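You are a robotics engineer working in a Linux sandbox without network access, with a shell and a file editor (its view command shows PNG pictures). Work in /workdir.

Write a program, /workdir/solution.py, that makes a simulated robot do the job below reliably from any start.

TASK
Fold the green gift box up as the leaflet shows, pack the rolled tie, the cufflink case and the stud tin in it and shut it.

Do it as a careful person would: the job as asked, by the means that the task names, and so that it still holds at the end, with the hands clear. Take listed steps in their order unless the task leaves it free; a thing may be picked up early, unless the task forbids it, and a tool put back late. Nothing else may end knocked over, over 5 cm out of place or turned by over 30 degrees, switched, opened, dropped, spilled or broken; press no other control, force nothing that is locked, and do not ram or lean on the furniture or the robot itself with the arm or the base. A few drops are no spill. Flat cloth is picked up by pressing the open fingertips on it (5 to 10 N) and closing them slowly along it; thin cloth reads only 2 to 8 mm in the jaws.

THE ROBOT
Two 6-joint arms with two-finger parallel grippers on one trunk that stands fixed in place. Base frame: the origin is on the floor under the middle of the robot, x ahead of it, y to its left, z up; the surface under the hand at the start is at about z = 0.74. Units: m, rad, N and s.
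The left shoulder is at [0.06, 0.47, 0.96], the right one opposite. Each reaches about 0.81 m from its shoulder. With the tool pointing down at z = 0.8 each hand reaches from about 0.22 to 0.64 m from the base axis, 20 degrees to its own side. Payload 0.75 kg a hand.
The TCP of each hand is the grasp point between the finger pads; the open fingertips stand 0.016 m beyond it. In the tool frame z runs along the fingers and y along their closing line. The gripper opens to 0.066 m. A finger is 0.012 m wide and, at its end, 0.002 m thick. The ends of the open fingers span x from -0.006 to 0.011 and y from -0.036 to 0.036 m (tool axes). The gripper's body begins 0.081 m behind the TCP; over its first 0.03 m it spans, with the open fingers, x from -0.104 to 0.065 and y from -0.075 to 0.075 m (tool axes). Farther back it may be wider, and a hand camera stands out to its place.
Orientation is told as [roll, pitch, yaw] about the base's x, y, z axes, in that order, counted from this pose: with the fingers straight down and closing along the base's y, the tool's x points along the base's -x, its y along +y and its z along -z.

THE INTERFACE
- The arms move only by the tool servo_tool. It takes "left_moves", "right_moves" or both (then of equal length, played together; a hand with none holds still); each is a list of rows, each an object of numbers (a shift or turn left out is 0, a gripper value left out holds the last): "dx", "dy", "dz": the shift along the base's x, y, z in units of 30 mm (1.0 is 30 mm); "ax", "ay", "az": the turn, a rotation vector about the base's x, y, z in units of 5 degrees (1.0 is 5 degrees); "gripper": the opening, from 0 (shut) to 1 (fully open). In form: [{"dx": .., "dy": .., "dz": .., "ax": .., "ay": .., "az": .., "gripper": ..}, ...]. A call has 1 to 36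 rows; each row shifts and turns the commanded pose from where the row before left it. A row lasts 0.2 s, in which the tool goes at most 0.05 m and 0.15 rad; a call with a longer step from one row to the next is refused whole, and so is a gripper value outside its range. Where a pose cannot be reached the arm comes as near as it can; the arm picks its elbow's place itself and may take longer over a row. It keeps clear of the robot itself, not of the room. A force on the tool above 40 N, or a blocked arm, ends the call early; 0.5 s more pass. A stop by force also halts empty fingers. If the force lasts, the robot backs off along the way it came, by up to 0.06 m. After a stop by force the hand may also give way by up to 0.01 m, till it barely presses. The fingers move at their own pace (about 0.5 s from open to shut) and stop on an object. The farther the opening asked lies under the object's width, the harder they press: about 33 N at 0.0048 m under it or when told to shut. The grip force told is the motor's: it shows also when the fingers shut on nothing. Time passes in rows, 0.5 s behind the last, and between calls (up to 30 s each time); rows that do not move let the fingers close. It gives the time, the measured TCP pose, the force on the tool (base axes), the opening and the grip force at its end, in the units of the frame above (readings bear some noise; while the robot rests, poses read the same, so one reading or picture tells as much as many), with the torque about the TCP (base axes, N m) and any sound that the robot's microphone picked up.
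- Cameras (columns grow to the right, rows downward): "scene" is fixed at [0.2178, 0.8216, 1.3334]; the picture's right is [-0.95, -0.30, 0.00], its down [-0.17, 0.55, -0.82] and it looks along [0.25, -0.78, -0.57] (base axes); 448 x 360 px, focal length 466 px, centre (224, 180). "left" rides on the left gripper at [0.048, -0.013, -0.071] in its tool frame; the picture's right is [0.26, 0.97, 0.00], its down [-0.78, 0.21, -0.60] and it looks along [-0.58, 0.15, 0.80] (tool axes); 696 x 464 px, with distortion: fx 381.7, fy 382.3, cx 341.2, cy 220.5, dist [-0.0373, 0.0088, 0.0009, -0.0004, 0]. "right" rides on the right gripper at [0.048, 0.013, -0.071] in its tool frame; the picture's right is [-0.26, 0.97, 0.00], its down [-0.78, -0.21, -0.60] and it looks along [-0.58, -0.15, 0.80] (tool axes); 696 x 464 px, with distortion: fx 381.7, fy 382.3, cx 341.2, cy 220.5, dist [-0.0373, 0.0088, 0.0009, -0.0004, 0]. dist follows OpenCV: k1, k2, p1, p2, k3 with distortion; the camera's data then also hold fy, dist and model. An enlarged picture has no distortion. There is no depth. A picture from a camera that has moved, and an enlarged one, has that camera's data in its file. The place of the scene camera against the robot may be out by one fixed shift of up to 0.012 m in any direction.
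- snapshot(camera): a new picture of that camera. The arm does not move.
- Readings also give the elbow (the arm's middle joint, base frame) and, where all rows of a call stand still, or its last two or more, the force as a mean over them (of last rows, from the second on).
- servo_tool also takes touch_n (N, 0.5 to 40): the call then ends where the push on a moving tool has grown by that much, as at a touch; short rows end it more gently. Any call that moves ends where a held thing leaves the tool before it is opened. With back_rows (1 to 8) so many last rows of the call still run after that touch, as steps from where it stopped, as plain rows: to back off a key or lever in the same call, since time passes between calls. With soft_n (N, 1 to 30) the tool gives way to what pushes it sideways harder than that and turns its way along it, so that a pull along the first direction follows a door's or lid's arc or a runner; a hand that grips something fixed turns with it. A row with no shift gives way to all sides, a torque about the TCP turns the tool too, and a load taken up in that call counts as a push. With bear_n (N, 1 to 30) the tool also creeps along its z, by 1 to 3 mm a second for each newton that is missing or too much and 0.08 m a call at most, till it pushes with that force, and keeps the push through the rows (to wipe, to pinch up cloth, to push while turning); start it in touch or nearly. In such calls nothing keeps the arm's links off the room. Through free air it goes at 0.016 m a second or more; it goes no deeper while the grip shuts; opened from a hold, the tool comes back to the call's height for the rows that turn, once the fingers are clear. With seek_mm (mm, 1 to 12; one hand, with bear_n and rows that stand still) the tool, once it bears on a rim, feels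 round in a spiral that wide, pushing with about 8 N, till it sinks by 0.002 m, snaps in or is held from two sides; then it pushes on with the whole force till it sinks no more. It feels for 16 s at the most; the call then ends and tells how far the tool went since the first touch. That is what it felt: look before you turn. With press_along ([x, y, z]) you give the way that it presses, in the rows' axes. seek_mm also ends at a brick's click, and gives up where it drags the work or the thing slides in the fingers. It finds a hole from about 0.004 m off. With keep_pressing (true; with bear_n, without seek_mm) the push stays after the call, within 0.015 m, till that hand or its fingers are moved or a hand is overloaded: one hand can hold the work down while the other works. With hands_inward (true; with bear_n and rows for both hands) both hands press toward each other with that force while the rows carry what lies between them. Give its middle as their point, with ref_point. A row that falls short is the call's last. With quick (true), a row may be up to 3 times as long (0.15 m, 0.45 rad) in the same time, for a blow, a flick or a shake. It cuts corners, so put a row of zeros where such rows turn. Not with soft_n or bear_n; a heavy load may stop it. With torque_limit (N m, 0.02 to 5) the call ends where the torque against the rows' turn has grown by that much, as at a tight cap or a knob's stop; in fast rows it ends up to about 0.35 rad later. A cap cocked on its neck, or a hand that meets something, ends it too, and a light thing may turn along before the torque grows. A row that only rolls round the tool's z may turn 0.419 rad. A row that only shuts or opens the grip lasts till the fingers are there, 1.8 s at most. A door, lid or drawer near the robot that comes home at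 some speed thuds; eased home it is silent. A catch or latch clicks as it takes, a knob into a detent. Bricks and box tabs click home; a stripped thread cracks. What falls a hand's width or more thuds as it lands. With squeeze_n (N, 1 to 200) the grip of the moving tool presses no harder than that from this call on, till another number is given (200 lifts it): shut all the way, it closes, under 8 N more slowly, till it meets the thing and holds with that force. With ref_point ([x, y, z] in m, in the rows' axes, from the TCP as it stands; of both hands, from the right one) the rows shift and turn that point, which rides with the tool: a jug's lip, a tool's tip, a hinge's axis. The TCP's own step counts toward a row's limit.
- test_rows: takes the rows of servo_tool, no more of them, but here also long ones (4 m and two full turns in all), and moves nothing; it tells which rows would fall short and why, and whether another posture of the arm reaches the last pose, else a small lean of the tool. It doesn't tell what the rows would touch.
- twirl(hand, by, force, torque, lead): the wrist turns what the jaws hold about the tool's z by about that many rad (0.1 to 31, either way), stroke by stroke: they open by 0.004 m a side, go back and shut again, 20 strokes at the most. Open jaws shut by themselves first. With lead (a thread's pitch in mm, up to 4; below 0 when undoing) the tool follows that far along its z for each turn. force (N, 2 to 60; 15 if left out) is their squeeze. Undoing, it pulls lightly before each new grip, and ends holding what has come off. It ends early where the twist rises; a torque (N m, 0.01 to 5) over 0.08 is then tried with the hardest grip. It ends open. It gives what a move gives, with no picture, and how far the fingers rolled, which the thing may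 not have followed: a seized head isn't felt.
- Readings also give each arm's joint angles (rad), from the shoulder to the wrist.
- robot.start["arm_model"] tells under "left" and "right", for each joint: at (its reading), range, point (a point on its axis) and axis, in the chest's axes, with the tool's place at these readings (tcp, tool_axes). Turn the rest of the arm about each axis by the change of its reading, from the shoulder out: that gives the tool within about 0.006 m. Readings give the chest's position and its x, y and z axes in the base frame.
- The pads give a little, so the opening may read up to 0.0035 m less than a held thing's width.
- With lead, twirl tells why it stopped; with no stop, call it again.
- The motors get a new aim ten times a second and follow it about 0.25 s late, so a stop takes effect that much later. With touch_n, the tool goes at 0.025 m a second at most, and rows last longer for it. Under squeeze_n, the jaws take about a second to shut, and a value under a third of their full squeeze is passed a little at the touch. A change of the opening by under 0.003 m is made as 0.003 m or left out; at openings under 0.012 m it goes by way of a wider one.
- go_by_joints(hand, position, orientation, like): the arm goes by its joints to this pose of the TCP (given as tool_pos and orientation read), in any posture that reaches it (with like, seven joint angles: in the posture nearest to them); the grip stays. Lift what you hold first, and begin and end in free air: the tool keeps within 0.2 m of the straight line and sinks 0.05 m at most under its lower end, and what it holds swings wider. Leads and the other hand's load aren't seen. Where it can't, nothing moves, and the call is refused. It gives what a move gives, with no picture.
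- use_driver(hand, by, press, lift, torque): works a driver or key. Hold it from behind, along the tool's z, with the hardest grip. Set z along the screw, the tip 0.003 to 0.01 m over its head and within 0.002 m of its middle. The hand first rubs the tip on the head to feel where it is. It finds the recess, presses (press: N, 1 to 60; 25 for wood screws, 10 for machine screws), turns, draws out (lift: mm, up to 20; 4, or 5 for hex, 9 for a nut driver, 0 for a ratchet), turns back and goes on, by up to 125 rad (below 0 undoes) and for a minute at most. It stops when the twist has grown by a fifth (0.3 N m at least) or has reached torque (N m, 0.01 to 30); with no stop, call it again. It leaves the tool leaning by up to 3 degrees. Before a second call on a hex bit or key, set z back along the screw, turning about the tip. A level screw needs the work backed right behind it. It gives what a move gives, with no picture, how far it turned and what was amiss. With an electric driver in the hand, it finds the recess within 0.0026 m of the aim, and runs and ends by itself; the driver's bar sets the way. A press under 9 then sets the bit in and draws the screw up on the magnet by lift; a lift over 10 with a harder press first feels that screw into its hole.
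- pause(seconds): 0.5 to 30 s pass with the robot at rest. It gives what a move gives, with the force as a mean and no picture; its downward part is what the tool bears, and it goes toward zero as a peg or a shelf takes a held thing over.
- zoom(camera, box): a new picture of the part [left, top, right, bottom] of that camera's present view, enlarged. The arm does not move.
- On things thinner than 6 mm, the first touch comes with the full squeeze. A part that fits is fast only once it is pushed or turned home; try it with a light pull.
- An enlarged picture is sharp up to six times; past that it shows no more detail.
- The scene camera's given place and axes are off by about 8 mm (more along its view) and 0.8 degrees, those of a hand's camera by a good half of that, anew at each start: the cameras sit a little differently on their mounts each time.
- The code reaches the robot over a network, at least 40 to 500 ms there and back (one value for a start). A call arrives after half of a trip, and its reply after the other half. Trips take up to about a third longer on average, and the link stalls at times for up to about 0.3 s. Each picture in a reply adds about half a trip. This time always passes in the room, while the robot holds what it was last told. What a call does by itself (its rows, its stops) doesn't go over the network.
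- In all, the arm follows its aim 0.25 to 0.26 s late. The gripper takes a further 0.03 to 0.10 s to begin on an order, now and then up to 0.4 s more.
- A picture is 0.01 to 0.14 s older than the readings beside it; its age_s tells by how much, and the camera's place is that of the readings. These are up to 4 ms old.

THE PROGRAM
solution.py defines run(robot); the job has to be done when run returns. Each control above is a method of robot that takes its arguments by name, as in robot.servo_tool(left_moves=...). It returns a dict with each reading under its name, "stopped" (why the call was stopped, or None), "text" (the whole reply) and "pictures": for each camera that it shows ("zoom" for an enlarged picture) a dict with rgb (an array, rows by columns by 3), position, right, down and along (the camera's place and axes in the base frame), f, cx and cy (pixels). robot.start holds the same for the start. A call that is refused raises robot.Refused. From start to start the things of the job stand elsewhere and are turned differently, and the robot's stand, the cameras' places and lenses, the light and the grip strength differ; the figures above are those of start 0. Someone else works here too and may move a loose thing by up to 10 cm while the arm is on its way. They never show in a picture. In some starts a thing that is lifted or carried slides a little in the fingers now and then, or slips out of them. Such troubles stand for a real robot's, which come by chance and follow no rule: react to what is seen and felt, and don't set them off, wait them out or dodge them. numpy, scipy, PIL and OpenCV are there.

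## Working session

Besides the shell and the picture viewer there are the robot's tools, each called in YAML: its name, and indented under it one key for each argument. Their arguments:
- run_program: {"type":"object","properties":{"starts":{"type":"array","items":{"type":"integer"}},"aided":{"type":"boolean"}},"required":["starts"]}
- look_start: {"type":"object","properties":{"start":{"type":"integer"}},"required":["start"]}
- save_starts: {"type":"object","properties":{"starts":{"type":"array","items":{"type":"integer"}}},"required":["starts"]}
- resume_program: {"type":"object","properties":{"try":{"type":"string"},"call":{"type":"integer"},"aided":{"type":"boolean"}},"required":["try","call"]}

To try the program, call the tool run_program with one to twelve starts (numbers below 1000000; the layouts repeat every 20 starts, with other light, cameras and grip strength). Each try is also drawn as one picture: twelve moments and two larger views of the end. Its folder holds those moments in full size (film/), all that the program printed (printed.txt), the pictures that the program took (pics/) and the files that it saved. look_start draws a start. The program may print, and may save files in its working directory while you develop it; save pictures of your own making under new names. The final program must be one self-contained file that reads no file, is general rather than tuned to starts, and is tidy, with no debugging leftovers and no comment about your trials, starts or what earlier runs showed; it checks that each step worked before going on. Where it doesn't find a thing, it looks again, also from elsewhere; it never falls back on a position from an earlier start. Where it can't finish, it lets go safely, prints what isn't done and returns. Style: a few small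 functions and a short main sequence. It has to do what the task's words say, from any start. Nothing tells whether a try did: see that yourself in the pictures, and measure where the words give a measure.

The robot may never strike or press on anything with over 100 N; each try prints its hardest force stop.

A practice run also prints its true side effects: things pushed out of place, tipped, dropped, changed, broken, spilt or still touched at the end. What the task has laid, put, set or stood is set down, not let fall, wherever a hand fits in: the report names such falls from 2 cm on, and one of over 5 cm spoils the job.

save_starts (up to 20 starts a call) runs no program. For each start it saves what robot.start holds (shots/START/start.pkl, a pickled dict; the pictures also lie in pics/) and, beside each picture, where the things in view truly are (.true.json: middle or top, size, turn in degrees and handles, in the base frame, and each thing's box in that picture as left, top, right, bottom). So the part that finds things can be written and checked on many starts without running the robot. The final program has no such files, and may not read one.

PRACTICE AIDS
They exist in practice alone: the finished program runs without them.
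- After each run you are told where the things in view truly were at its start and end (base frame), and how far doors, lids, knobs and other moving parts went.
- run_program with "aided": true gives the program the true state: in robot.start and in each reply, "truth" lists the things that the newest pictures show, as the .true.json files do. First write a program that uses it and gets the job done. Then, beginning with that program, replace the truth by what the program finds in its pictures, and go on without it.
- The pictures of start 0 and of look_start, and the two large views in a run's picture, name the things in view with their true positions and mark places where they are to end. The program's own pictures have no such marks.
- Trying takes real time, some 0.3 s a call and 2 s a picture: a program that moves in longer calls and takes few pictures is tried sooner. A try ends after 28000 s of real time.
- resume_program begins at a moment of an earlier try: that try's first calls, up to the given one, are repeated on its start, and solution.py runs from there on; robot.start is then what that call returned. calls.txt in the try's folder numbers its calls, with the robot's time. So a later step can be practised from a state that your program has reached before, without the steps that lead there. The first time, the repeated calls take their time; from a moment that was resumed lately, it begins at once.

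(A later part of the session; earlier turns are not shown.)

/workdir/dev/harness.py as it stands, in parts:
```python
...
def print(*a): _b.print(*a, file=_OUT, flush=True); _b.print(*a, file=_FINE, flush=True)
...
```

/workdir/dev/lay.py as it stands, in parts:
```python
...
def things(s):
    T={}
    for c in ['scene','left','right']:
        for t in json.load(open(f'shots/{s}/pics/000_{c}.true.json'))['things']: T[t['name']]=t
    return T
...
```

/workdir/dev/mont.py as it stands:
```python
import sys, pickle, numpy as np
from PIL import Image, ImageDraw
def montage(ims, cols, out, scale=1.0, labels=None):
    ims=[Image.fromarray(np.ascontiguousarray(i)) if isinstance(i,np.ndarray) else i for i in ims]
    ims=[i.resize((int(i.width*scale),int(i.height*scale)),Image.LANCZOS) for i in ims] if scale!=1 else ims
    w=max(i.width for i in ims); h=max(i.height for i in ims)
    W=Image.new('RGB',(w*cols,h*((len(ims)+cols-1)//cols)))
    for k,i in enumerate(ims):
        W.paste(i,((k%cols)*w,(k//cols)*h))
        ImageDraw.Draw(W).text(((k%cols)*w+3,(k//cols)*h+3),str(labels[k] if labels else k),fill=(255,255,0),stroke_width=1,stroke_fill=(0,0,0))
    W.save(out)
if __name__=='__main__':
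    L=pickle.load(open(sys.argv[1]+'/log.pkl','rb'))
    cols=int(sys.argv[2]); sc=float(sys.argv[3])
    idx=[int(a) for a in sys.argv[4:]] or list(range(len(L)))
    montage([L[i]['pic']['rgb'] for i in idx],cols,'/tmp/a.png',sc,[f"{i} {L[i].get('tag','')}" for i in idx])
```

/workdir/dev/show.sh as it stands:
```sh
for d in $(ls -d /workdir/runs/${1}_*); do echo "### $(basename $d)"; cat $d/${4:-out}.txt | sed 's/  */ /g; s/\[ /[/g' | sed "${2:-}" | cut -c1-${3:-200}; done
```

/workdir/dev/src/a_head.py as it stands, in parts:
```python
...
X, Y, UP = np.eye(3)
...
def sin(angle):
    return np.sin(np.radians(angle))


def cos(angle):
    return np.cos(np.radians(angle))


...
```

run_program:
  starts: [3,6,12,18]
  aided: true

```text
start 3: the program ran to its end; ended at 938 s after 465 calls; force stops 2, the hardest at 48 N; side effects: none; picture: runs/070_start3/film.png
truly, at the start (base frame, m): green gift box middle [0.305, 0.193, 0.741], turned 1.0 degrees; rolled tie middle [0.569, -0.054, 0.757], turned -89.0 degrees; green gift box inside top [0.305, 0.195, 0.743], turned 1.0 degrees; cufflink case middle [0.326, -0.167, 0.753], turned 67.0 degrees; stud tin middle [0.325, -0.07, 0.751], turned 80.0 degrees; box leaflet middle [0.602, 0.266, 0.873], turned -87.0 degrees; green gift box right back ear middle [0.419, 0.3, 0.741], turned to 0.0 degrees (shut 90.0, open 0.0); green gift box right lid wing middle [0.408, 0.404, 0.741], turned to 0.0 degrees (shut 90.0, open 0.0); green gift box right side middle [0.421, 0.194, 0.741], turned to 0.0 degrees (shut 90.0, open 0.0); green gift box back wall middle [0.304, 0.299, 0.741], turned to -0.0 degrees (shut 90.0, open 0.0); green gift box lid middle [0.302, 0.399, 0.741], turned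 to 0.0 degrees (shut 90.0, open 0.0); green gift box right front ear middle [0.422, 0.087, 0.741], turned to -0.0 degrees (shut 90.0, open 0.0); green gift box lid flap middle [0.301, 0.495, 0.741], turned to 0.0 degrees (shut 90.0, open 0.0); green gift box front wall middle [0.306, 0.087, 0.741], turned to -0.0 degrees (shut 90.0, open 0.0); green gift box left back ear middle [0.188, 0.297, 0.741], turned to 0.0 degrees (shut 90.0, open 0.0); green gift box inner wall middle [0.307, 0.033, 0.741], turned to 0.0 degrees (shut 90.0, open 0.0)
truly, at the end (base frame, m): green gift box middle [0.346, 0.013, 0.742], turned 4.0 degrees; rolled tie middle [0.551, -0.286, 0.757], turned -134.0 degrees; green gift box inside top [0.345, 0.015, 0.743], turned 4.0 degrees; cufflink case middle [0.36, -0.289, 0.753], turned 0.0 degrees; stud tin middle [0.452, -0.29, 0.751], turned 20.0 degrees; green gift box left front ear middle [0.283, -0.075, 0.772], turned to 79.9 degrees (shut 90.0, open 0.0); green gift box right back ear middle [0.411, 0.101, 0.771], turned to 80.2 degrees (shut 90.0, open 0.0); box leaflet middle [0.602, 0.266, 0.873], turned -87.0 degrees; green gift box right lid wing middle [0.436, 0.229, 0.742], turned to 0.1 degrees (shut 90.0, open 0.0); green gift box lid middle [0.331, 0.219, 0.741], turned to 0.0 degrees (shut 90.0, open 0.0); green gift box left side middle [0.249, 0.006, 0.765], turned to 76.5 degrees (shut 90.0, open 0.0); green gift box right front ear middle [0.421, -0.067, 0.772], turned to 76.3 degrees (shut 90.0, open 0.0); green gift box wall top middle [0.355, -0.12, 0.742], turned to 0.4 degrees (shut 90.0, open 0.0); green gift box front wall middle [0.353, -0.093, 0.742], turned to 0.0 degrees (shut 90.0, open 0.0); green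 gift box back wall middle [0.338, 0.118, 0.742], turned to -0.0 degrees (shut 90.0, open 0.0); green gift box inner wall middle [0.357, -0.147, 0.742], turned to 0.2 degrees (shut 90.0, open 0.0)
truly, parts that move: green gift box right back ear turns from 90 (shut) to 0 (open) degrees: 0 at the start, -33.2 to 152.6 on the way, 80.2 at the end; green gift box right lid wing turns from 90 (shut) to 0 (open) degrees: 0 at the start, 0 to 0.1 on the way, 0.1 at the end; green gift box right side turns from 90 (shut) to 0 (open) degrees: 0 at the start, 0 to 148.6 on the way, 75.9 at the end; green gift box back wall turns from 90 (shut) to 0 (open) degrees: -0 at the start, -0.2 to 0.2 on the way, -0 at the end; green gift box lid turns from 90 (shut) to 0 (open) degrees: 0 at the start, -0.1 to 0.2 on the way, 0 at the end; green gift box right front ear turns from 90 (shut) to 0 (open) degrees: -0 at the start, -33.2 to 149.1 on the way, 76.3 at the end; green gift box lid flap turns from 90 (shut) to 0 (open) degrees: 0 at the start, 0 to 0.1 on the way, 0.1 at the end; green gift box front wall turns from 90 (shut) to 0 (open) degrees: -0 at the start, -0.9 to 0.2 on the way, 0 at the end

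start 6: the program ran to its end; ended at 963 s after 491 calls; force stops 1, the hardest at 40 N; side effects: none; picture: runs/070_start6/film.png
truly, at the start (base frame, m): green gift box middle [0.473, 0.122, 0.741], turned -1.0 degrees; rolled tie middle [0.324, -0.146, 0.757], turned -1.0 degrees; green gift box inside top [0.473, 0.123, 0.743], turned -1.0 degrees; cufflink case middle [0.642, -0.108, 0.753], turned 80.0 degrees; stud tin middle [0.308, -0.042, 0.751], turned 98.0 degrees; green gift box left side middle [0.357, 0.123, 0.741], turned to 0.0 degrees (shut 90.0, open 0.0); green gift box left back ear middle [0.359, 0.228, 0.741], turned to 0.0 degrees (shut 90.0, open 0.0); green gift box left front ear middle [0.356, 0.016, 0.741], turned to -0.0 degrees (shut 90.0, open 0.0); green gift box back wall middle [0.474, 0.227, 0.741], turned to -0.0 degrees (shut 90.0, open 0.0); green gift box inner wall middle [0.471, -0.038, 0.741], turned to 0.0 degrees (shut 90.0, open 0.0); green gift box front wall middle [0.471, 0.016, 0.741], turned to -0.0 degrees (shut 90.0, open 0.0); green gift box wall top middle [0.471, -0.012, 0.741], turned to -0.0 degrees (shut 90.0, open 0.0); green gift box left lid wing middle [0.37, 0.332, 0.741], turned to 0.0 degrees (shut 90.0, open 0.0); green gift box lid middle [0.476, 0.328, 0.741], turned to 0.0 degrees (shut 90.0, open 0.0); green gift box right side middle [0.588, 0.12, 0.741], turned to 0.0 degrees (shut 90.0, open 0.0); green gift box right back ear middle [0.59, 0.225, 0.741], turned to 0.0 degrees (shut 90.0, open 0.0)
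truly, at the end (base frame, m): green gift box middle [0.404, 0.054, 0.742], turned 12.0 degrees; rolled tie middle [0.339, -0.295, 0.757], turned -46.0 degrees; green gift box inside top [0.404, 0.055, 0.743], turned 12.0 degrees; cufflink case middle [0.537, -0.296, 0.753], turned 8.0 degrees; stud tin middle [0.434, -0.296, 0.751], turned 35.0 degrees; green gift box right back ear middle [0.483, 0.178, 0.763], turned to -16.5 degrees (shut 90.0, open 0.0); green gift box right lid wing middle [0.462, 0.281, 0.742], turned to 0.1 degrees (shut 90.0, open 0.0); green gift box left front ear middle [0.314, -0.076, 0.742], turned to 0.2 degrees (shut 90.0, open 0.0); green gift box lid middle [0.36, 0.255, 0.741], turned to -0.0 degrees (shut 90.0, open 0.0); green gift box front wall middle [0.426, -0.05, 0.742], turned to 0.0 degrees (shut 90.0, open 0.0); green gift box wall top middle [0.432, -0.076, 0.742], turned to -0.2 degrees (shut 90.0, open 0.0); green gift box inner wall middle [0.438, -0.103, 0.742], turned to 0.2 degrees (shut 90.0, open 0.0); green gift box left side middle [0.291, 0.029, 0.742], turned to 0.0 degrees (shut 90.0, open 0.0); green gift box back wall middle [0.381, 0.157, 0.742], turned to -0.0 degrees (shut 90.0, open 0.0); green gift box lid flap middle [0.339, 0.349, 0.742], turned to 0.1 degrees (shut 90.0, open 0.0); green gift box right front ear middle [0.529, -0.028, 0.763], turned to -16.3 degrees (shut 90.0, open 0.0)
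truly, parts that move: green gift box left side turns from 90 (shut) to 0 (open) degrees: 0 at the start, 0 to 10.1 on the way, 0 at the end; green gift box left back ear turns from 90 (shut) to 0 (open) degrees: 0 at the start, 0 to 0.1 on the way, 0.1 at the end; green gift box left front ear turns from 90 (shut) to 0 (open) degrees: -0 at the start, -0 to 0.3 on the way, 0.2 at the end; green gift box back wall turns from 90 (shut) to 0 (open) degrees: -0 at the start, -0.1 to 0.2 on the way, -0 at the end; green gift box inner wall turns from 90 (shut) to 0 (open) degrees: 0 at the start, 0 to 0.4 on the way, 0.2 at the end; green gift box front wall turns from 90 (shut) to 0 (open) degrees: -0 at the start, -0.1 to 0.2 on the way, 0 at the end; green gift box wall top turns from 90 (shut) to 0 (open) degrees: -0 at the start, -0.3 to -0 on the way, -0.2 at the end; green gift box left lid wing turns from 90 (shut) to 0 (open) degrees: 0 at the start, 0 to 0.1 on the way, 0.1 at the end

start 12: the program ran to its end; ended at 1042 s after 499 calls; force stops 2, the hardest at 47 N; side effects: none; picture: runs/070_start12/film.png
truly, at the start (base frame, m): green gift box middle [0.432, 0.249, 0.741], turned -34.0 degrees; rolled tie middle [0.535, -0.144, 0.757], turned 32.0 degrees; green gift box inside top [0.433, 0.25, 0.743], turned -34.0 degrees; cufflink case middle [0.521, 0.031, 0.753], turned -154.0 degrees; stud tin middle [0.383, -0.005, 0.751], turned 47.0 degrees; green gift box back wall middle [0.491, 0.337, 0.741], turned to -0.0 degrees (shut 90.0, open 0.0); green gift box left back ear middle [0.395, 0.401, 0.741], turned to 0.0 degrees (shut 90.0, open 0.0); green gift box lid middle [0.548, 0.42, 0.741], turned to 0.0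 degrees (shut 90.0, open 0.0); green gift box left side middle [0.336, 0.314, 0.741], turned to 0.0 degrees (shut 90.0, open 0.0); green gift box left lid wing middle [0.462, 0.482, 0.741], turned to 0.0 degrees (shut 90.0, open 0.0); green gift box inner wall middle [0.343, 0.116, 0.741], turned to 0.0 degrees (shut 90.0, open 0.0); green gift box right back ear middle [0.587, 0.272, 0.741], turned to 0.0 degrees (shut 90.0, open 0.0); green gift box right side middle [0.528, 0.184, 0.741], turned to 0.0 degrees (shut 90.0, open 0.0); green gift box right front ear middle [0.468, 0.095, 0.741], turned to -0.0 degrees (shut 90.0, open 0.0); green gift box wall top middle [0.358, 0.139, 0.741], turned to -0.0 degrees (shut 90.0, open 0.0); green gift box right lid wing middle [0.637, 0.363, 0.741], turned to 0.0 degrees (shut 90.0, open 0.0)
truly, at the end (base frame, m): green gift box middle [0.33, -0.005, 0.742], turned -1.0 degrees; rolled tie middle [0.445, -0.293, 0.757], turned 3.0 degrees; green gift box inside top [0.33, -0.003, 0.743], turned -1.0 degrees; cufflink case middle [0.542, -0.292, 0.753], turned 176.0 degrees; stud tin middle [0.349, -0.292, 0.751], turned -13.0 degrees; green gift box left front ear middle [0.26, -0.088, 0.77], turned to 77.6 degrees (shut 90.0, open 0.0); green gift box right back ear middle [0.403, 0.078, 0.771], turned to 77.4 degrees (shut 90.0, open 0.0); green gift box right lid wing middle [0.44, 0.202, 0.742], turned to 0.1 degrees (shut 90.0, open 0.0); green gift box lid middle [0.334, 0.202, 0.741], turned to 0.3 degrees (shut 90.0, open 0.0); green gift box right front ear middle [0.397, -0.089, 0.771], turned to 80.4 degrees (shut 90.0, open 0.0); green gift box left side middle [0.234, -0.002, 0.765], turned to 79.7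 degrees (shut 90.0, open 0.0); green gift box wall top middle [0.327, -0.138, 0.742], turned to -0.0 degrees (shut 90.0, open 0.0); green gift box front wall middle [0.327, -0.11, 0.742], turned to 0.4 degrees (shut 90.0, open 0.0); green gift box inner wall middle [0.326, -0.165, 0.742], turned to 0.1 degrees (shut 90.0, open 0.0); green gift box lid flap middle [0.337, 0.298, 0.742], turned to 0.1 degrees (shut 90.0, open 0.0); green gift box back wall middle [0.332, 0.101, 0.742], turned to -0.3 degrees (shut 90.0, open 0.0)
truly, parts that move: green gift box back wall turns from 90 (shut) to 0 (open) degrees: -0 at the start, -0.9 to 0.3 on the way, -0.3 at the end; green gift box left back ear turns from 90 (shut) to 0 (open) degrees: 0 at the start, -34.4 to 154.3 on the way, 81.6 at the end; green gift box lid turns from 90 (shut) to 0 (open) degrees: 0 at the start, -0.1 to 0.7 on the way, 0.3 at the end; green gift box left side turns from 90 (shut) to 0 (open) degrees: 0 at the start, 0 to 147.9 on the way, 79.7 at the end; green gift box left lid wing turns from 90 (shut) to 0 (open) degrees: 0 at the start, 0 to 0.1 on the way, 0.1 at the end; green gift box inner wall turns from 90 (shut) to 0 (open) degrees: 0 at the start, 0 to 0.4 on the way, 0.1 at the end; green gift box right back ear turns from 90 (shut) to 0 (open) degrees: 0 at the start, -35.8 to 150.2 on the way, 77.4 at the end; green gift box right side turns from 90 (shut) to 0 (open) degrees: 0 at the start, 0 to 149.6 on the way, 76.7 at the end

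start 18: the program ran to its end; ended at 1116 s after 513 calls; force stops 1, the hardest at 43 N; side effects: none; picture: runs/070_start18/film.png
truly, at the start (base frame, m): green gift box middle [0.387, 0.006, 0.741], turned -13.0 degrees; rolled tie middle [0.572, -0.323, 0.757], turned 171.0 degrees; green gift box inside top [0.387, 0.007, 0.743], turned -13.0 degrees; cufflink case middle [0.317, -0.36, 0.753], turned 135.0 degrees; stud tin middle [0.565, -0.128, 0.751], turned -126.0 degrees; green gift box left side middle [0.274, 0.033, 0.741], turned to 0.0 degrees (shut 90.0, open 0.0); green gift box left front ear middle [0.25, -0.072, 0.741], turned to -0.0 degrees (shut 90.0, open 0.0); green gift box left back ear middle [0.299, 0.135, 0.741], turned to 0.0 degrees (shut 90.0, open 0.0); green gift box inner wall middle [0.35, -0.15, 0.741], turned to 0.0 degrees (shut 90.0, open 0.0); green gift box front wall middle [0.362, -0.097, 0.741], turned to -0.0 degrees (shut 90.0, open 0.0); green gift box back wall middle [0.411, 0.109, 0.741], turned to -0.0 degrees (shut 90.0, open 0.0); green gift box wall top middle [0.356, -0.124, 0.741], turned to -0.0 degrees (shut 90.0, open 0.0); green gift box right side middle [0.499, -0.021, 0.741], turned to 0.0 degrees (shut 90.0, open 0.0); green gift box left lid wing middle [0.333, 0.234, 0.741], turned to 0.0 degrees (shut 90.0, open 0.0); green gift box right front ear middle [0.474, -0.125, 0.741], turned to -0.0 degrees (shut 90.0, open 0.0); green gift box lid middle [0.434, 0.207, 0.741], turned to 0.0 degrees (shut 90.0, open 0.0)
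truly, at the end (base frame, m): green gift box middle [0.403, 0.056, 0.742], turned 12.0 degrees; rolled tie middle [0.572, -0.323, 0.757], turned 171.0 degrees; green gift box inside top [0.403, 0.058, 0.743], turned 12.0 degrees; cufflink case middle [0.317, -0.36, 0.753], turned 135.0 degrees; stud tin middle [0.481, -0.291, 0.751], turned -156.0 degrees; green gift box right back ear middle [0.486, 0.178, 0.763], turned to -22.4 degrees (shut 90.0, open 0.0); green gift box left front ear middle [0.312, -0.073, 0.742], turned to 0.0 degrees (shut 90.0, open 0.0); green gift box right lid wing middle [0.465, 0.282, 0.742], turned to 0.1 degrees (shut 90.0, open 0.0); green gift box front wall middle [0.424, -0.048, 0.742], turned to 0.2 degrees (shut 90.0, open 0.0); green gift box wall top middle [0.43, -0.075, 0.742], turned to -0.2 degrees (shut 90.0, open 0.0); green gift box lid middle [0.362, 0.258, 0.742], turned to -0.1 degrees (shut 90.0, open 0.0); green gift box inner wall middle [0.435, -0.101, 0.742], turned to 0.1 degrees (shut 90.0, open 0.0); green gift box left side middle [0.29, 0.033, 0.742], turned to 0.0 degrees (shut 90.0, open 0.0); green gift box back wall middle [0.382, 0.16, 0.742], turned to 0.1 degrees (shut 90.0, open 0.0); green gift box lid flap middle [0.343, 0.352, 0.742], turned to 0.1 degrees (shut 90.0, open 0.0); green gift box right front ear middle [0.529, -0.026, 0.763], turned to -22.3 degrees (shut 90.0, open 0.0)
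truly, parts that move: green gift box left side turns from 90 (shut) to 0 (open) degrees: 0 at the start, 0 to 9.7 on the way, 0 at the end; green gift box left front ear turns from 90 (shut) to 0 (open) degrees: -0 at the start, -0 to 0.2 on the way, 0 at the end; green gift box left back ear turns from 90 (shut) to 0 (open) degrees: 0 at the start, 0 to 0.1 on the way, 0.1 at the end; green gift box inner wall turns from 90 (shut) to 0 (open) degrees: 0 at the start, 0 to 0.4 on the way, 0.1 at the end; green gift box front wall turns from 90 (shut) to 0 (open) degrees: -0 at the start, -0 to 0.2 on the way, 0.2 at the end; green gift box back wall turns from 90 (shut) to 0 (open) degrees: -0 at the start, -0.1 to 0.3 on the way, 0.1 at the end; green gift box wall top turns from 90 (shut) to 0 (open) degrees: -0 at the start, -0.3 to -0 on the way, -0.2 at the end; green gift box right side turns from 90 (shut) to 0 (open) degrees: 0 at the start, 0 to 149.1 on the way, 80.3 at the end
```

```bash
cd /workdir && sh dev/show.sh 070 '/offsets/d;/^ spot/d;/^park/d;60,$d' 150
```

```text
### 070_start12
 calibrated [39] err [5. 1.4 0.1] | [432. 249. -34.] | 
 look 0.91 [96] err [5. 1.6 0.1] | [432. 249. -34.] | 
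drag (330, 55, 0) t=186
 look 0.87 [108] err [4.3 0.9 0.3] | [271. 80. -23.] | 
drag (330, 55, 0) t=212
 look 0.93 [120] err [4.6 1.6 0.4] | [347. 34. -15.] | 
drag (330, 55, 0) t=234
 look 0.92 [132] err [4.4 1.4 0.4] | [308. 58. -6.] | 
drag (330, 55, 0) t=253
 look 0.91 [144] err [4.3 1.6 0.4] | [335. 56. -3.] | 
drag (330, 55, 0) t=273
 look 0.89 [156] err [4.9 1.1 0. ] | [319. 49. -1.] | 
drag (330, 55, 0) t=292
 look 0.91 [168] err [4.9 0.9 -0.2] | [333. 61. 1.] | 
drag (330, 55, 0) t=311
 look 0.91 [180] err [4.2 1.3 -0.1] | [324. 54. 0.] | 
nick side+ t=330
 look 0.91 [199] err [4.8 1.3 0.5] | [313. 50. 1.] s+=5 | 
sweep side+ t=376
 look 0.88 [231] err [4.9 1.5 0.2] | [306. 51. 5.] s+=80 fe+=-20 be+=-20 | 
drag (388, 50, 6) t=443
 look 0.92 [243] err [4.6 1.5 -0.2] | [388. 41. 6.] s+=79 fe+=-20 be+=-20 | 
nick side- t=467
 look 0.93 [262] err [5. 1.5 0. ] | [396. 47. 5.] s+=79 fe+=-20 be+=-20 | 
sweep side- t=508
 look 0.93 [294] err [4.8 1.3 0.2] | [399. 46. 6.] s-=2 s+=79 fe+=-20 be+=-20 | 
drag (388, 50, 6) t=571
 look 0.92 [306] err [5.2 0.9 0. ] | [377. 48. 6.] s-=2 s+=79 fe+=-20 be+=-20 | 
nick side- t=594
 look 0.93 [325] err [4.9 0.8 0. ] | [384. 51. 5.] s+=79 fe+=-20 be+=-20 | 
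sweep side- t=635
 .. call 331 left stopped in row 5 (left hand): the force on the tool passed its limit at 47 N (the readings
bend the side- panel: stopped in row 5 (left hand): the force on the tool passed its limit at 47 N (the readings are from after the stop); the command
 look 0.93 [340] err [5. 0.9 0.1] | [384. 51. 5.] s+=79 fe+=-20 be+=-20 | 
nick side- t=676
 look 0.95 [359] err [5.1 1.4 0.1] | [392. 55. 4.] s-=6 s+=79 fe+=-20 be+=-20 | 
sweep side- t=721
 .. call 380 right stopped in row 3 (right hand): the force on the tool passed its limit at 40 N (the reading
bend the side- panel: stopped in row 3 (right hand): the force on the tool passed its limit at 40 N (the readings are from after the stop); the comman
 look 0.91 [389] err [4.6 0.7 0.5] | [423. 64. 10.] s-=84 s+=79 fe-=-14 fe+=-20 be-=-14 be+=-20 | 
fold_ears t=780
turn_ear back ear- t=780
drag (384, 35, 3) t=780
 look 0.91 [401] err [5. 0.7 0.6] | [368. 24. 3.] s-=83 s+=79 fe-=-14 fe+=-20 be-=-14 be+=-20 | 
 look 0.92 [420] err [4.9 1.5 0.5] | [367. 21. 2.] s-=79 s+=79 fe-=-14 fe+=-20 be-=82 be+=-20 | 
turn_ear front ear- t=864
drag (384, 35, 3) t=864
 look 0.91 [432] err [4.4 0.9 0.6] | [386. 35. 3.] s-=79 s+=79 fe-=-14 fe+=-20 be-=82 be+=-20 | 
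 look 0.92 [451] err [4.7 1.5 0.6] | [386. 34. 3.] s-=80 s+=79 fe-=78 fe+=-20 be-=82 be+=-20 | 
### 070_start18
 calibrated [39] err [1.5 -0.1 -0.3] | [387. 6. -13.] | 
 look 0.93 [62] err [1.5 0.1 -0.3] | [387. 6. -13.] | 
drag (330, 55, 0) t=127
 look 0.91 [74] err [2.1 -0.5 -0.3] | [326. 69. 2.] | 
drag (330, 55, 0) t=151
 .. call 77 left stopped in row 3 (left hand): the force on the tool passed its limit at 43 N (the readings
bring the box into place: stopped in row 3 (left hand): the force on the tool passed its limit at 43 N (the readings are from after the stop); the com
 look 0.90 [84] err [1.2 0.5 -0.3] | [327. 68. 2.] | 
drag (330, 55, 0) t=169
 look 0.90 [96] err [1.2 -0.3 0.1] | [331. 57. 1.] | 
nick side+ t=190
 look 0.89 [115] err [1.8 0.6 0.3] | [320. 52. 2.] s+=4 | 
sweep side+ t=238
 look 0.83 [147] err [1.6 0.6 -0.3] | [316. 53. 5.] s+=82 fe+=-22 be+=-22 | 
drag (388, 50, 6) t=310
 look 0.92 [159] err [2. 0.1 -0.1] | [389. 43. 5.] s+=81 fe+=-22 be+=-22 | 
nick side- t=337
 look 0.93 [178] err [1.3 -0.2 0.2] | [394. 44. 4.] s+=81 fe+=-22 be+=-22 | 
sweep side- t=382
 look 0.93 [210] err [1.8 0.6 -0.2] | [398. 43. 6.] s-=1 s+=81 fe+=-22 be+=-22 | 
drag (388, 50, 6) t=450
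 look 0.90 [222] err [1.4 0.2 -0.2] | [388. 46. 6.] s-=1 s+=81 fe+=-22 be+=-22 | 
nick side- t=475
 look 0.92 [241] err [2.1 0.2 -0.2] | [392. 49. 6.] s+=81 fe+=-22 be+=-22 | 
sweep side- t=519
 look 0.91 [273] err [2. 0.3 -0.2] | [397. 48. 8.] s+=81 fe+=-22 be+=-22 | 
drag (388, 50, 6) t=588
 look 0.91 [285] err [1.8 -0.1 0.5] | [384. 54. 6.] s+=81 fe+=-22 be+=-22 | 
nick side- t=613
 look 0.92 [304] err [1.5 -0. -0.2] | [387. 57. 6.] s+=81 fe+=-22 be+=-22 | 
sweep side- t=657
 look 0.92 [336] err [1.8 0.2 0.3] | [389. 57. 7.] s+=81 fe+=-22 be+=-22 | 
nick side- t=725
 look 0.92 [355] err [1.6 0.3 -0.1] | [398. 61. 7.] s+=81 fe+=-22 be+=-22 | 
sweep side- t=772
 look 0.91 [387] err [1.5 0.2 0.1] | [401. 61. 8.] s+=81 fe+=-22 be+=-22 | 
drag (388, 50, 6) t=840
 look 0.91 [399] err [2.2 0.1 0.6] | [383. 48. 6.] s+=81 fe+=-22 be+=-22 | 
nick side- t=865
 look 0.91 [418] err [1.2 0.6 -0. ] | [406. 58. 9.] s+=80 fe+=-22 be+=-22 | 
drag (388, 50, 6) t=909
 look 0.91 [430] err [1.7 0.2 0.4] | [380. 47. 6.] s+=80 fe+=-22 be+=-22 | 
sweep side- t=932
 look 0.91 [462] err [2. -0.1 0.3] | [383. 48. 8.] s-=1 s+=80 fe+=-22 be+=-22 | 
nick side- t=1000
 look 0.92 [481] err [2.1 -0.1 0.5] | [399. 56. 9.] s+=80 fe+=-22 be+=-22 | 
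sweep side- t=1046
 look 0.92 [513] err [1.9 -0. -0.3] | [403. 56. 12.] s+=80 fe+=-22 be+=-22 | 
The job is not finished: could not bend the side- panel
END t=1115 calls 513 wall 887 from 01:59:32 cpu 52 [403. 56. 12.] s+=80 fe+=-22 be+=-22 [('rolled tie', [0.572, -0.323, 0.757]), ('cufflink case', [0.
### 070_start3
 calibrated [39] err [-3. -2.1 -0.8] | [305. 193. 1.] | 
 look 0.89 [96] err [-2.9 -2. -0.8] | [305. 193. 1.] | 
drag (330, 55, 0) t=171
 .. call 99 left stopped in row 4 (left hand): the force on the tool passed its limit at 48 N (the readings
bring the box into place: stopped in row 4 (left hand): the force on the tool passed its limit at 48 N (the readings are from after the stop); the com
 look 0.89 [106] err [-3. -2.5 -0.8] | [307. 192. 1.] | 
drag (330, 55, 0) t=186
 look 0.92 [118] err [-4.4 -2.8 -0.4] | [338. 55. 1.] | 
nick side+ t=206
 look 0.91 [137] err [-3.8 -2.6 -0.2] | [328. 51. 2.] | 
sweep side+ t=249
 look 0.90 [169] err [-4.1 -2.2 -0.3] | [324. 53. 5.] | 
drag (330, 55, 0) t=315
 .. call 172 left stopped in row 3 (left hand): the force on the tool passed its limit at 40 N (the readings
bring the box into place: stopped in row 3 (left hand): the force on the tool passed its limit at 40 N (the readings are from after the stop); the com
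 look 0.91 [179] err [-3.6 -2.3 -0.2] | [326. 51. 5.] | 
drag (330, 55, 0) t=333
 look 0.91 [191] err [-4.3 -2.9 -0.2] | [340. 52. 3.] | 
nick side+ t=351
 look 0.90 [210] err [-4.2 -2.8 -0.8] | [332. 48. 5.] s+=5 | 
sweep side+ t=395
 look 0.92 [242] err [-3.9 -2.1 -0.9] | [324. 45. 8.] s+=79 fe+=-16 be+=-16 | 
drag (388, 50, 6) t=460
 look 0.93 [254] err [-3.6 -2.8 -0.6] | [400. 47. 8.] s+=79 fe+=-16 be+=-16 | 
drag (388, 50, 6) t=483
 look 0.93 [266] err [-4.4 -2.9 -0.6] | [389. 58. 7.] s+=79 fe+=-16 be+=-16 | 
nick side- t=501
 look 0.93 [285] err [-4.2 -3.1 -0.2] | [395. 61. 6.] s+=79 fe+=-16 be+=-16 | 
sweep side- t=541
 look 0.94 [317] err [-3.7 -3.6 -0.4] | [396. 61. 7.] s-=1 s+=79 fe+=-16 be+=-16 | 
nick side- t=602
 look 0.94 [336] err [-3.9 -3.5 -1. ] | [401. 64. 8.] s-=6 s+=78 fe+=-16 be+=-16 | 
sweep side- t=646
 look 0.91 [368] err [-3.9 -3.2 -0.8] | [408. 64. 10.] s-=78 s+=78 fe-=-16 fe+=-16 be-=-16 be+=-16 | be-~-30
 CHEAT back ear-
fold_ears t=706
turn_ear back ear- t=706
drag (384, 35, 3) t=706
 look 0.90 [380] err [-4.2 -3.4 -0.7] | [384. 36. 6.] s-=78 s+=78 fe-=-16 fe+=-16 be-=-16 be+=-16 | 
 look 0.91 [399] err [-3.9 -2.6 -0.1] | [382. 33. 5.] s-=77 s+=78 fe-=-16 fe+=-16 be-=79 be+=-16 | 
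turn_ear front ear- t=784
 look 0.91 [418] err [-3.8 -2.9 -0.9] | [380. 35. 6.] s-=76 s+=78 fe-=80 fe+=-16 be-=79 be+=-16 | 
turn_ear back ear+ t=833
drag (345, 5, 0) t=833
 look 0.93 [430] err [-4.2 -2.3 -0.6] | [344. 1. 1.] s-=76 s+=78 fe-=80 fe+=-16 be-=79 be+=-16 | 
 look 0.93 [448] err [-5. -2.3 -0.9] | [343. 4. 3.] s-=76 s+=75 fe-=80 fe+=-16 be-=79 be+=80 | 
turn_ear front ear+ t=897
 .. call 457 right stopped in row 3 (right hand): the held thing left the tool; the commanded pose is now the
turn the front ear+ in: stopped in row 3 (right hand): the held thing left the tool; the commanded pose is now the measured one
### 070_start6
 calibrated [39] err [0. 4.7 0.7] | [473. 122. -1.] | 
 look 0.94 [96] err [0.3 4.7 0.7] | [473. 122. -1.] | 
drag (330, 55, 0) t=178
 look 0.91 [108] err [1. 3.5 0.7] | [330. 45. -1.] | 
nick side+ t=200
 look 0.91 [127] err [0.9 4.1 0.7] | [320. 42. 0.] s+=4 | 
sweep side+ t=244
 look 0.90 [159] err [1. 4.2 0.2] | [316. 44. 3.] s+=79 fe+=-17 be+=-17 | 
drag (388, 50, 6) t=309
 look 0.91 [171] err [1.4 4.3 0.6] | [387. 38. 3.] s+=79 fe+=-17 be+=-17 | 
nick side- t=332
 look 0.92 [190] err [0.7 4.8 0.6] | [393. 42. 2.] s+=78 fe+=-16 be+=-17 | 
sweep side- t=372
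 look 0.93 [222] err [0.9 4.1 0.7] | [397. 43. 4.] s+=78 fe+=-16 be+=-17 | 
drag (388, 50, 6) t=434
 look 0.92 [234] err [1.2 4.3 0.1] | [386. 43. 6.] s+=78 fe+=-16 be+=-17 | 
nick side- t=457
 .. call 242 right stopped in row 5 (right hand): the force on the tool passed its limit at 40 N (the reading
bend the side- panel: stopped in row 5 (right hand): the force on the tool passed its limit at 40 N (the readings are from after the stop); the comman
 look 0.93 [251] err [0.6 4.6 0.4] | [403. 47. 7.] s+=78 fe+=-16 be+=-16 | 
drag (388, 50, 6) t=492
 look 0.92 [263] err [0.8 3.8 0.7] | [384. 46. 5.] s+=78 fe+=-16 be+=-16 | 
nick side- t=512
 look 0.93 [282] err [1.4 4.5 0.3] | [387. 49. 5.] s+=78 fe+=-16 be+=-16 | 
sweep side- t=551
 look 0.92 [314] err [1.4 4. 0.7] | [391. 49. 7.] s+=78 fe+=-16 be+=-16 | 
nick side- t=612
 look 0.92 [333] err [0.9 4.1 0.4] | [398. 52. 7.] s+=78 fe+=-16 be+=-16 | 
sweep side- t=655
 look 0.92 [365] err [1.1 4. 0.5] | [404. 52. 10.] s+=78 fe+=-16 be+=-16 | 
drag (388, 50, 6) t=716
 look 0.92 [377] err [0.8 4.4 0.9] | [383. 44. 7.] s+=78 fe+=-16 be+=-16 | 
nick side- t=738
 look 0.93 [396] err [1. 3.9 0.4] | [389. 50. 7.] s+=78 fe+=-16 be+=-16 | 
sweep side- t=779
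 look 0.92 [428] err [1.2 4.7 0.5] | [393. 49. 9.] s-=1 s+=78 fe+=-16 be+=-16 | 
drag (388, 50, 6) t=840
 look 0.93 [440] err [0.5 4.5 0.8] | [385. 45. 8.] s-=1 s+=78 fe+=-16 be+=-16 | 
nick side- t=862
 look 0.92 [459] err [1.4 4.6 0.1] | [400. 54. 11.] s+=78 fe+=-16 be+=-16 | 
sweep side- t=902
 look 0.92 [491] err [0.9 4.1 0.9] | [404. 54. 12.] s+=78 fe+=-16 be+=-16 | 
The job is not finished: could not bend the side- panel
END t=963 calls 491 wall 798 from 01:59:32 cpu 48 [404. 54. 12.] s+=78 fe+=-16 be+=-16 [('rolled tie', [0.339, -0.295, 0.757]), ('cufflink case', [0.5
```

```bash
cd /workdir; f(){ awk -v a=$2 -v b=$3 '$1+0>=a && $1+0<=b' runs/070_start$1/fine.txt | sed 's/  */ /g; s/\[ /[/g; s/fe+=.*//' | cut -c1-150; echo; }; f 18 99 108; f 18 162 171; f 18 225 234; f 6 237 243;  f 12 343 352; f 18 75 78; f 3 97 100; f 12 326 332
```

```text
 99 l [143.3 58.4 8.1] [77.5 58.7 14. ] w 66.0 F [3.1 -2.8 3. ] | [331. 57. 1.] 
 100 l [142.7 57.3 -0.2] [79.2 56. 5.9] w 63.8 F [-17. 17.2 16.4] | [331. 57. 1.] 
 101 l [141.5 56.2 -0.3] [75.9 54.8 6.3] w 66.0 F [15.7 -6.6 5.2] | [323. 56. 1.] 
 102 l [141.2 56.5 2.1] [84.2 56.1 2.6] w 57.0 F [14.1 -7.9 11.5] | [315. 55. 1.] s+=3
 103 l [141.1 56.5 1.8] [84.2 56. 2.7] w 56.9 F [-6.4 10.5 22.2] | [315. 55. 1.] s+=2
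 104 l [104.7 55.3 9.2] [89.3 55.4 3.7] w 16.3 F [1.9 -4.2 6. ] | [316. 55. 1.] s+=4
 105 l [94.8 57.3 2.6] [94.8 57.3 2.6] w 0.0 F [-13.2 7.9 11.4] | [330. 52. 1.] s+=4
 106 l [146.4 58.6 7.6] [80.6 59.1 3.2] w 66.0 F [-1.1 1.4 -5.2] | [320. 52. 2.] s+=4
 107 l [140.8 53.5 33.9] [75. 54.9 29.6] w 66.0 F [-1.7 2.4 -5.7] | [320. 52. 2.] s+=4
 108 l [140.8 51.2 116.8] [75. 52.2 112.9] w 66.0 F [-0.6 1.9 -5.6] | [320. 52. 2.] s+=4

 162 r [-145. -56.8 9.4] [-79.8 -57.1 15.1] w 65.5 F [1.9 2.1 3.5] | [389. 43. 5.] s+=81 
 163 r [-145.2 -56.6 -0.3] [-79.4 -55.7 5.4] w 66.0 F [-10.2 -19. 18.5] | [389. 43. 5.] s+=81 
 164 r [-137.8 -54.8 -0.4] [-72. -55.1 5.5] w 66.0 F [-12.6 -8.5 11.3] | [395. 45. 6.] s+=81 
 165 r [-137.8 -55.2 2.2] [-78.6 -56.6 2.5] w 59.2 F [-12.9 -9.6 19.2] | [401. 46. 6.] s-=3 s+=81 
 166 r [-137.7 -54.1 2.2] [-78.5 -55.7 2.5] w 59.2 F [3.8 10.1 10.6] | [401. 45. 6.] s-=3 s+=81 
 167 r [-86.9 -59. 2.8] [-86.9 -59. 2.8] w 0.0 F [-8. -8.3 9.7] | [396. 40. 5.] s+=81 
 168 r [-88.5 -59.2 2.6] [-88.5 -59.2 2.6] w 0.0 F [11. 8.4 4.3] | [388. 40. 3.] s+=81 
 169 r [-131.9 -54. 7.8] [-66.3 -53.1 3.6] w 65.8 F [-1.1 -3.9 -3.7] | [394. 44. 4.] s+=81 
 170 r [-130.3 -59.8 32.8] [-64.7 -59.3 27.8] w 65.8 F [1.5 1.4 -7. ] | [394. 44. 4.] s+=81 
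 171 r [-128.9 -57.3 116.4] [-63.3 -57.1 111.2] w 65.8 F [-0.8 -0.2 -6.1] | [394. 44. 4.] s+=81 

 225 r [-145.8 -56.7 8.3] [-80.2 -58. 13.4] w 65.8 F [1.3 2.1 3.8] | [388. 46. 6.] s-=1 s+=81 
 226 r [-143.6 -57.8 -0.3] [-77.9 -56.6 5.4] w 66.0 F [-9.1 -17.8 18.5] | [388. 46. 6.] s-=1 s+=81 
 227 r [-137.5 -55.3 -0.4] [-71.8 -55. 5.8] w 66.0 F [-11.5 -6.6 10.7] | [393. 48. 7.] s+=81 
 228 r [-137.3 -55.8 2. ] [-77.5 -56.5 2.5] w 59.8 F [-12.4 -7.2 18.9] | [399. 49. 7.] s-=3 s+=81 
 229 r [-137. -55.9 2. ] [-77.3 -56.6 2.5] w 59.7 F [1.7 10.9 19.5] | [399. 49. 7.] s-=3 s+=81 
 230 r [-84.6 -58.8 2.7] [-84.6 -58.8 2.7] w 0.0 F [-8.2 -8.4 9.6] | [393. 42. 6.] s+=81 
 231 r [-86.3 -58. 2.6] [-86.3 -58. 2.6] w 0.0 F [11.7 8.7 4.6] | [385. 43. 5.] s+=81 
 232 r [-132.1 -52.1 10.2] [-66.3 -51.7 6.3] w 66.0 F [-3.7 -4.2 -2.7] | [392. 49. 6.] s+=81 
 233 r [-131.8 -63.8 29.6] [-66. -64.2 24.8] w 66.0 F [8.6 12.6 -5. ] | [392. 49. 6.] s+=81 
 234 r [-129.5 -60.6 116.4] [-63.6 -61.5 111.6] w 66.0 F [0.7 -0.8 -5.1] | [392. 49. 6.] s+=81 

 237 r [-146.3 -52.6 8.3] [-80.8 -53.4 13.5] w 65.7 F [-0.2 1.6 3.8] | [386. 43. 6.] s+=78 
 238 r [-142.9 -53.4 -0.7] [-77.2 -51.3 4.9] w 66.0 F [-10.2 -15.6 16. ] | [386. 43. 6.] s+=78 
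 239 r [-138. -51.5 -0.5] [-72.3 -50.4 5.3] w 66.0 F [-12.7 -7.1 11.4] | [391. 45. 7.] s+=78 
 240 r [-138.1 -51.8 2. ] [-76.1 -52.3 2.1] w 62.0 F [-14. -10.4 19.4] | [399. 46. 7.] s-=3 s+=78 
 241 r [-137.9 -51.7 2. ] [-76.2 -52.2 2.1] w 61.7 F [-11.7 -6.9 18.9] | [399. 46. 7.] s-=3 s+=78 
 242 r [-137.3 -50.9 7. ] [-77.4 -51.6 2.1] w 60.1 F [5.2 6.5 0.4] | [401. 46. 7.] s+=78 
 243 r [-142.8 -51.4 7.3] [-77.4 -52.1 1.9] w 65.7 F [0.9 2.1 0.2] | [403. 47. 7.] s+=78 

 343 r [-139.9 -58.3 8.5] [-74.2 -58.3 14.2] w 66.0 F [2.1 4.7 3.8] | [384. 51. 5.] s+=79 
 344 r [-139.9 -59.6 -0.7] [-74.1 -58.7 4.7] w 66.0 F [-11.4 -20.8 17.1] | [384. 51. 5.] s+=79 
 345 r [-134.2 -57.9 -0.4] [-68.5 -58.2 5.2] w 66.0 F [-13.3 -11.7 9.7] | [390. 53. 6.] s+=79 
 346 r [-133.7 -57.5 1.9] [-74. -59. 1.9] w 59.8 F [-14.6 -12.3 19. ] | [396. 54. 6.] s-=4 s+=79 
 347 r [-133.6 -57.6 1.9] [-73.8 -59.1 2. ] w 59.8 F [1.7 10.6 19.9] | [396. 54. 6.] s-=4 s+=79 
 348 r [-110.6 -59.5 14.5] [-79. -60.1 2.6] w 33.8 F [-9.6 -7.2 13. ] | [399. 53. 5.] s-=8 s+=79 
 349 r [-92.5 -60.6 2.4] [-92.5 -60.6 2.4] w 0.0 F [9.7 13. 4.3] | [387. 52. 3.] s-=4 s+=79 
 350 r [-132.6 -55.8 9.5] [-67.3 -54.8 5.1] w 65.5 F [-3.9 -5.7 -3.4] | [392. 55. 4.] s-=6 s+=79 
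 351 r [-130.3 -65. 32.1] [-65. -64.7 26.8] w 65.5 F [6.9 11.1 -5. ] | [392. 55. 4.] s-=6 s+=79 
 352 r [-128.4 -62.2 116.3] [-63.1 -62.4 111.3] w 65.5 F [-2.5 -3.3 -6.4] | [392. 55. 4.] s-=6 s+=79 

 75 l [-32.1 230.1 121.7] [33.9 230.1 122.5] w 66.0 F [8.6 -4.2 -1.4] | [326. 69. 2.] 
 76 l [-32.8 231.9 9.9] [33.2 231.6 9.3] w 66.0 F [2.6 -1.9 4.1] | [326. 69. 2.] 
 77 l [-33.6 233.4 5. ] [31.7 233.3 4.7] w 65.3 F [3.5 0.3 6. ] | [327. 68. 2.] 
 78 l [-33.7 234. 113.9] [32.3 233.6 113.6] w 66.0 F [-1.3 -0.4 -7.1] | [327. 68. 2.] 

 97 l [-37.5 57.7 115.3] [28.4 56.7 115.4] w 65.9 F [2.2 0.3 4.9] | [305. 193. 1.] 
 98 l [-38. 55.2 13. ] [27.9 54.4 13. ] w 65.9 F [2. -1.1 4.8] | [305. 193. 1.] 
 99 l [-39.7 56.9 5.9] [25.6 56. 5.6] w 65.3 F [-2.5 0.9 5.5] | [307. 191. 1.] 
 100 l [-38.7 55.9 112.8] [27.2 54.9 112.2] w 65.9 F [0.1 0.2 -6.5] | [307. 192. 1.] 

 326 r [-135.6 -77.4 139.9] [-74.7 -52. 140.2] w 66.0 F [2.3 4.4 3.6] | [384. 51. 5.] s+=79 
 327 r [-149.4 -63.2 112.4] [-83.5 -62.5 114.8] w 66.0 F [2.8 4.3 4.2] | [384. 51. 5.] s+=79 
 328 r [-146.2 -59.6 10.2] [-80.3 -60.4 13.3] w 66.0 F [2.3 2.3 3.7] | [384. 51. 5.] s+=79 
 329 l [19.9 61.5 113.5] [19.9 61.5 113.5] w 0.0 F [0.7 -0.4 2.8] | [384. 51. 5.] s+=79 
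 330 l [25.5 60.7 16.8] [25.5 60.7 16.8] w 0.0 F [-6.5 5.9 4.5] | [384. 51. 5.] s+=79 
 331 l [23.5 63.4 7.9] [23.5 63.4 7.9] w 0.0 F [-2.1 0.7 3. ] | [384. 50. 5.] s+=79 
 332 l [25.5 63. 112. ] [25.5 63. 112. ] w 0.0 F [-1.7 1.4 -6.1] | [384. 51. 5.] s+=79 
```

```bash
cd /workdir/dev
python3 - <<'E'
from lay import things
import numpy as np, os
os.chdir('/workdir')
for n in range(20):
    T={**things(n+20),**things(n)}; l=T.get('box leaflet')
    if l:
        c=np.array(l['centre'][:2])*1000; a=np.radians(l['yaw']); X=np.array([np.cos(a),np.sin(a)]); Y=np.array([-X[1],X[0]]); s=np.array(l['size'])*1000
        print(n,s,l['yaw'],[(c+X*k*s[0]/2-Y*s[1]/2).round().tolist() for k in(1,-1)])
    else: print(n)
E
grep -n "leaf\|plate" clear.py | cut -c1-220
```

```text
0
1
2
3 [420. 193. 265.] -87.0 [[517.0, 51.0], [495.0, 471.0]]
4
5
6
7 [420. 193. 265.] -97.0 [[511.0, -50.0], [562.0, 367.0]]
8 [420. 193. 265.] -82.0 [[607.0, 26.0], [548.0, 442.0]]
9
10 [420. 193. 265.] -104.0 [[518.0, -106.0], [619.0, 301.0]]
11 [420. 193. 265.] -102.0 [[488.0, -85.0], [575.0, 325.0]]
12
13
14
15
16
17
18
19
30:        d=np.maximum(P[:,0]-180,P[:,2]-833); i=d.argmin(); out[side[0]+'-plate']=(d[i],L[i])
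32:        d=foot+0.6*(P[:,2]-740)-P[:,0]; i=d.argmin(); out[side[0]+'-leaf']=(d[i],L[i])
```

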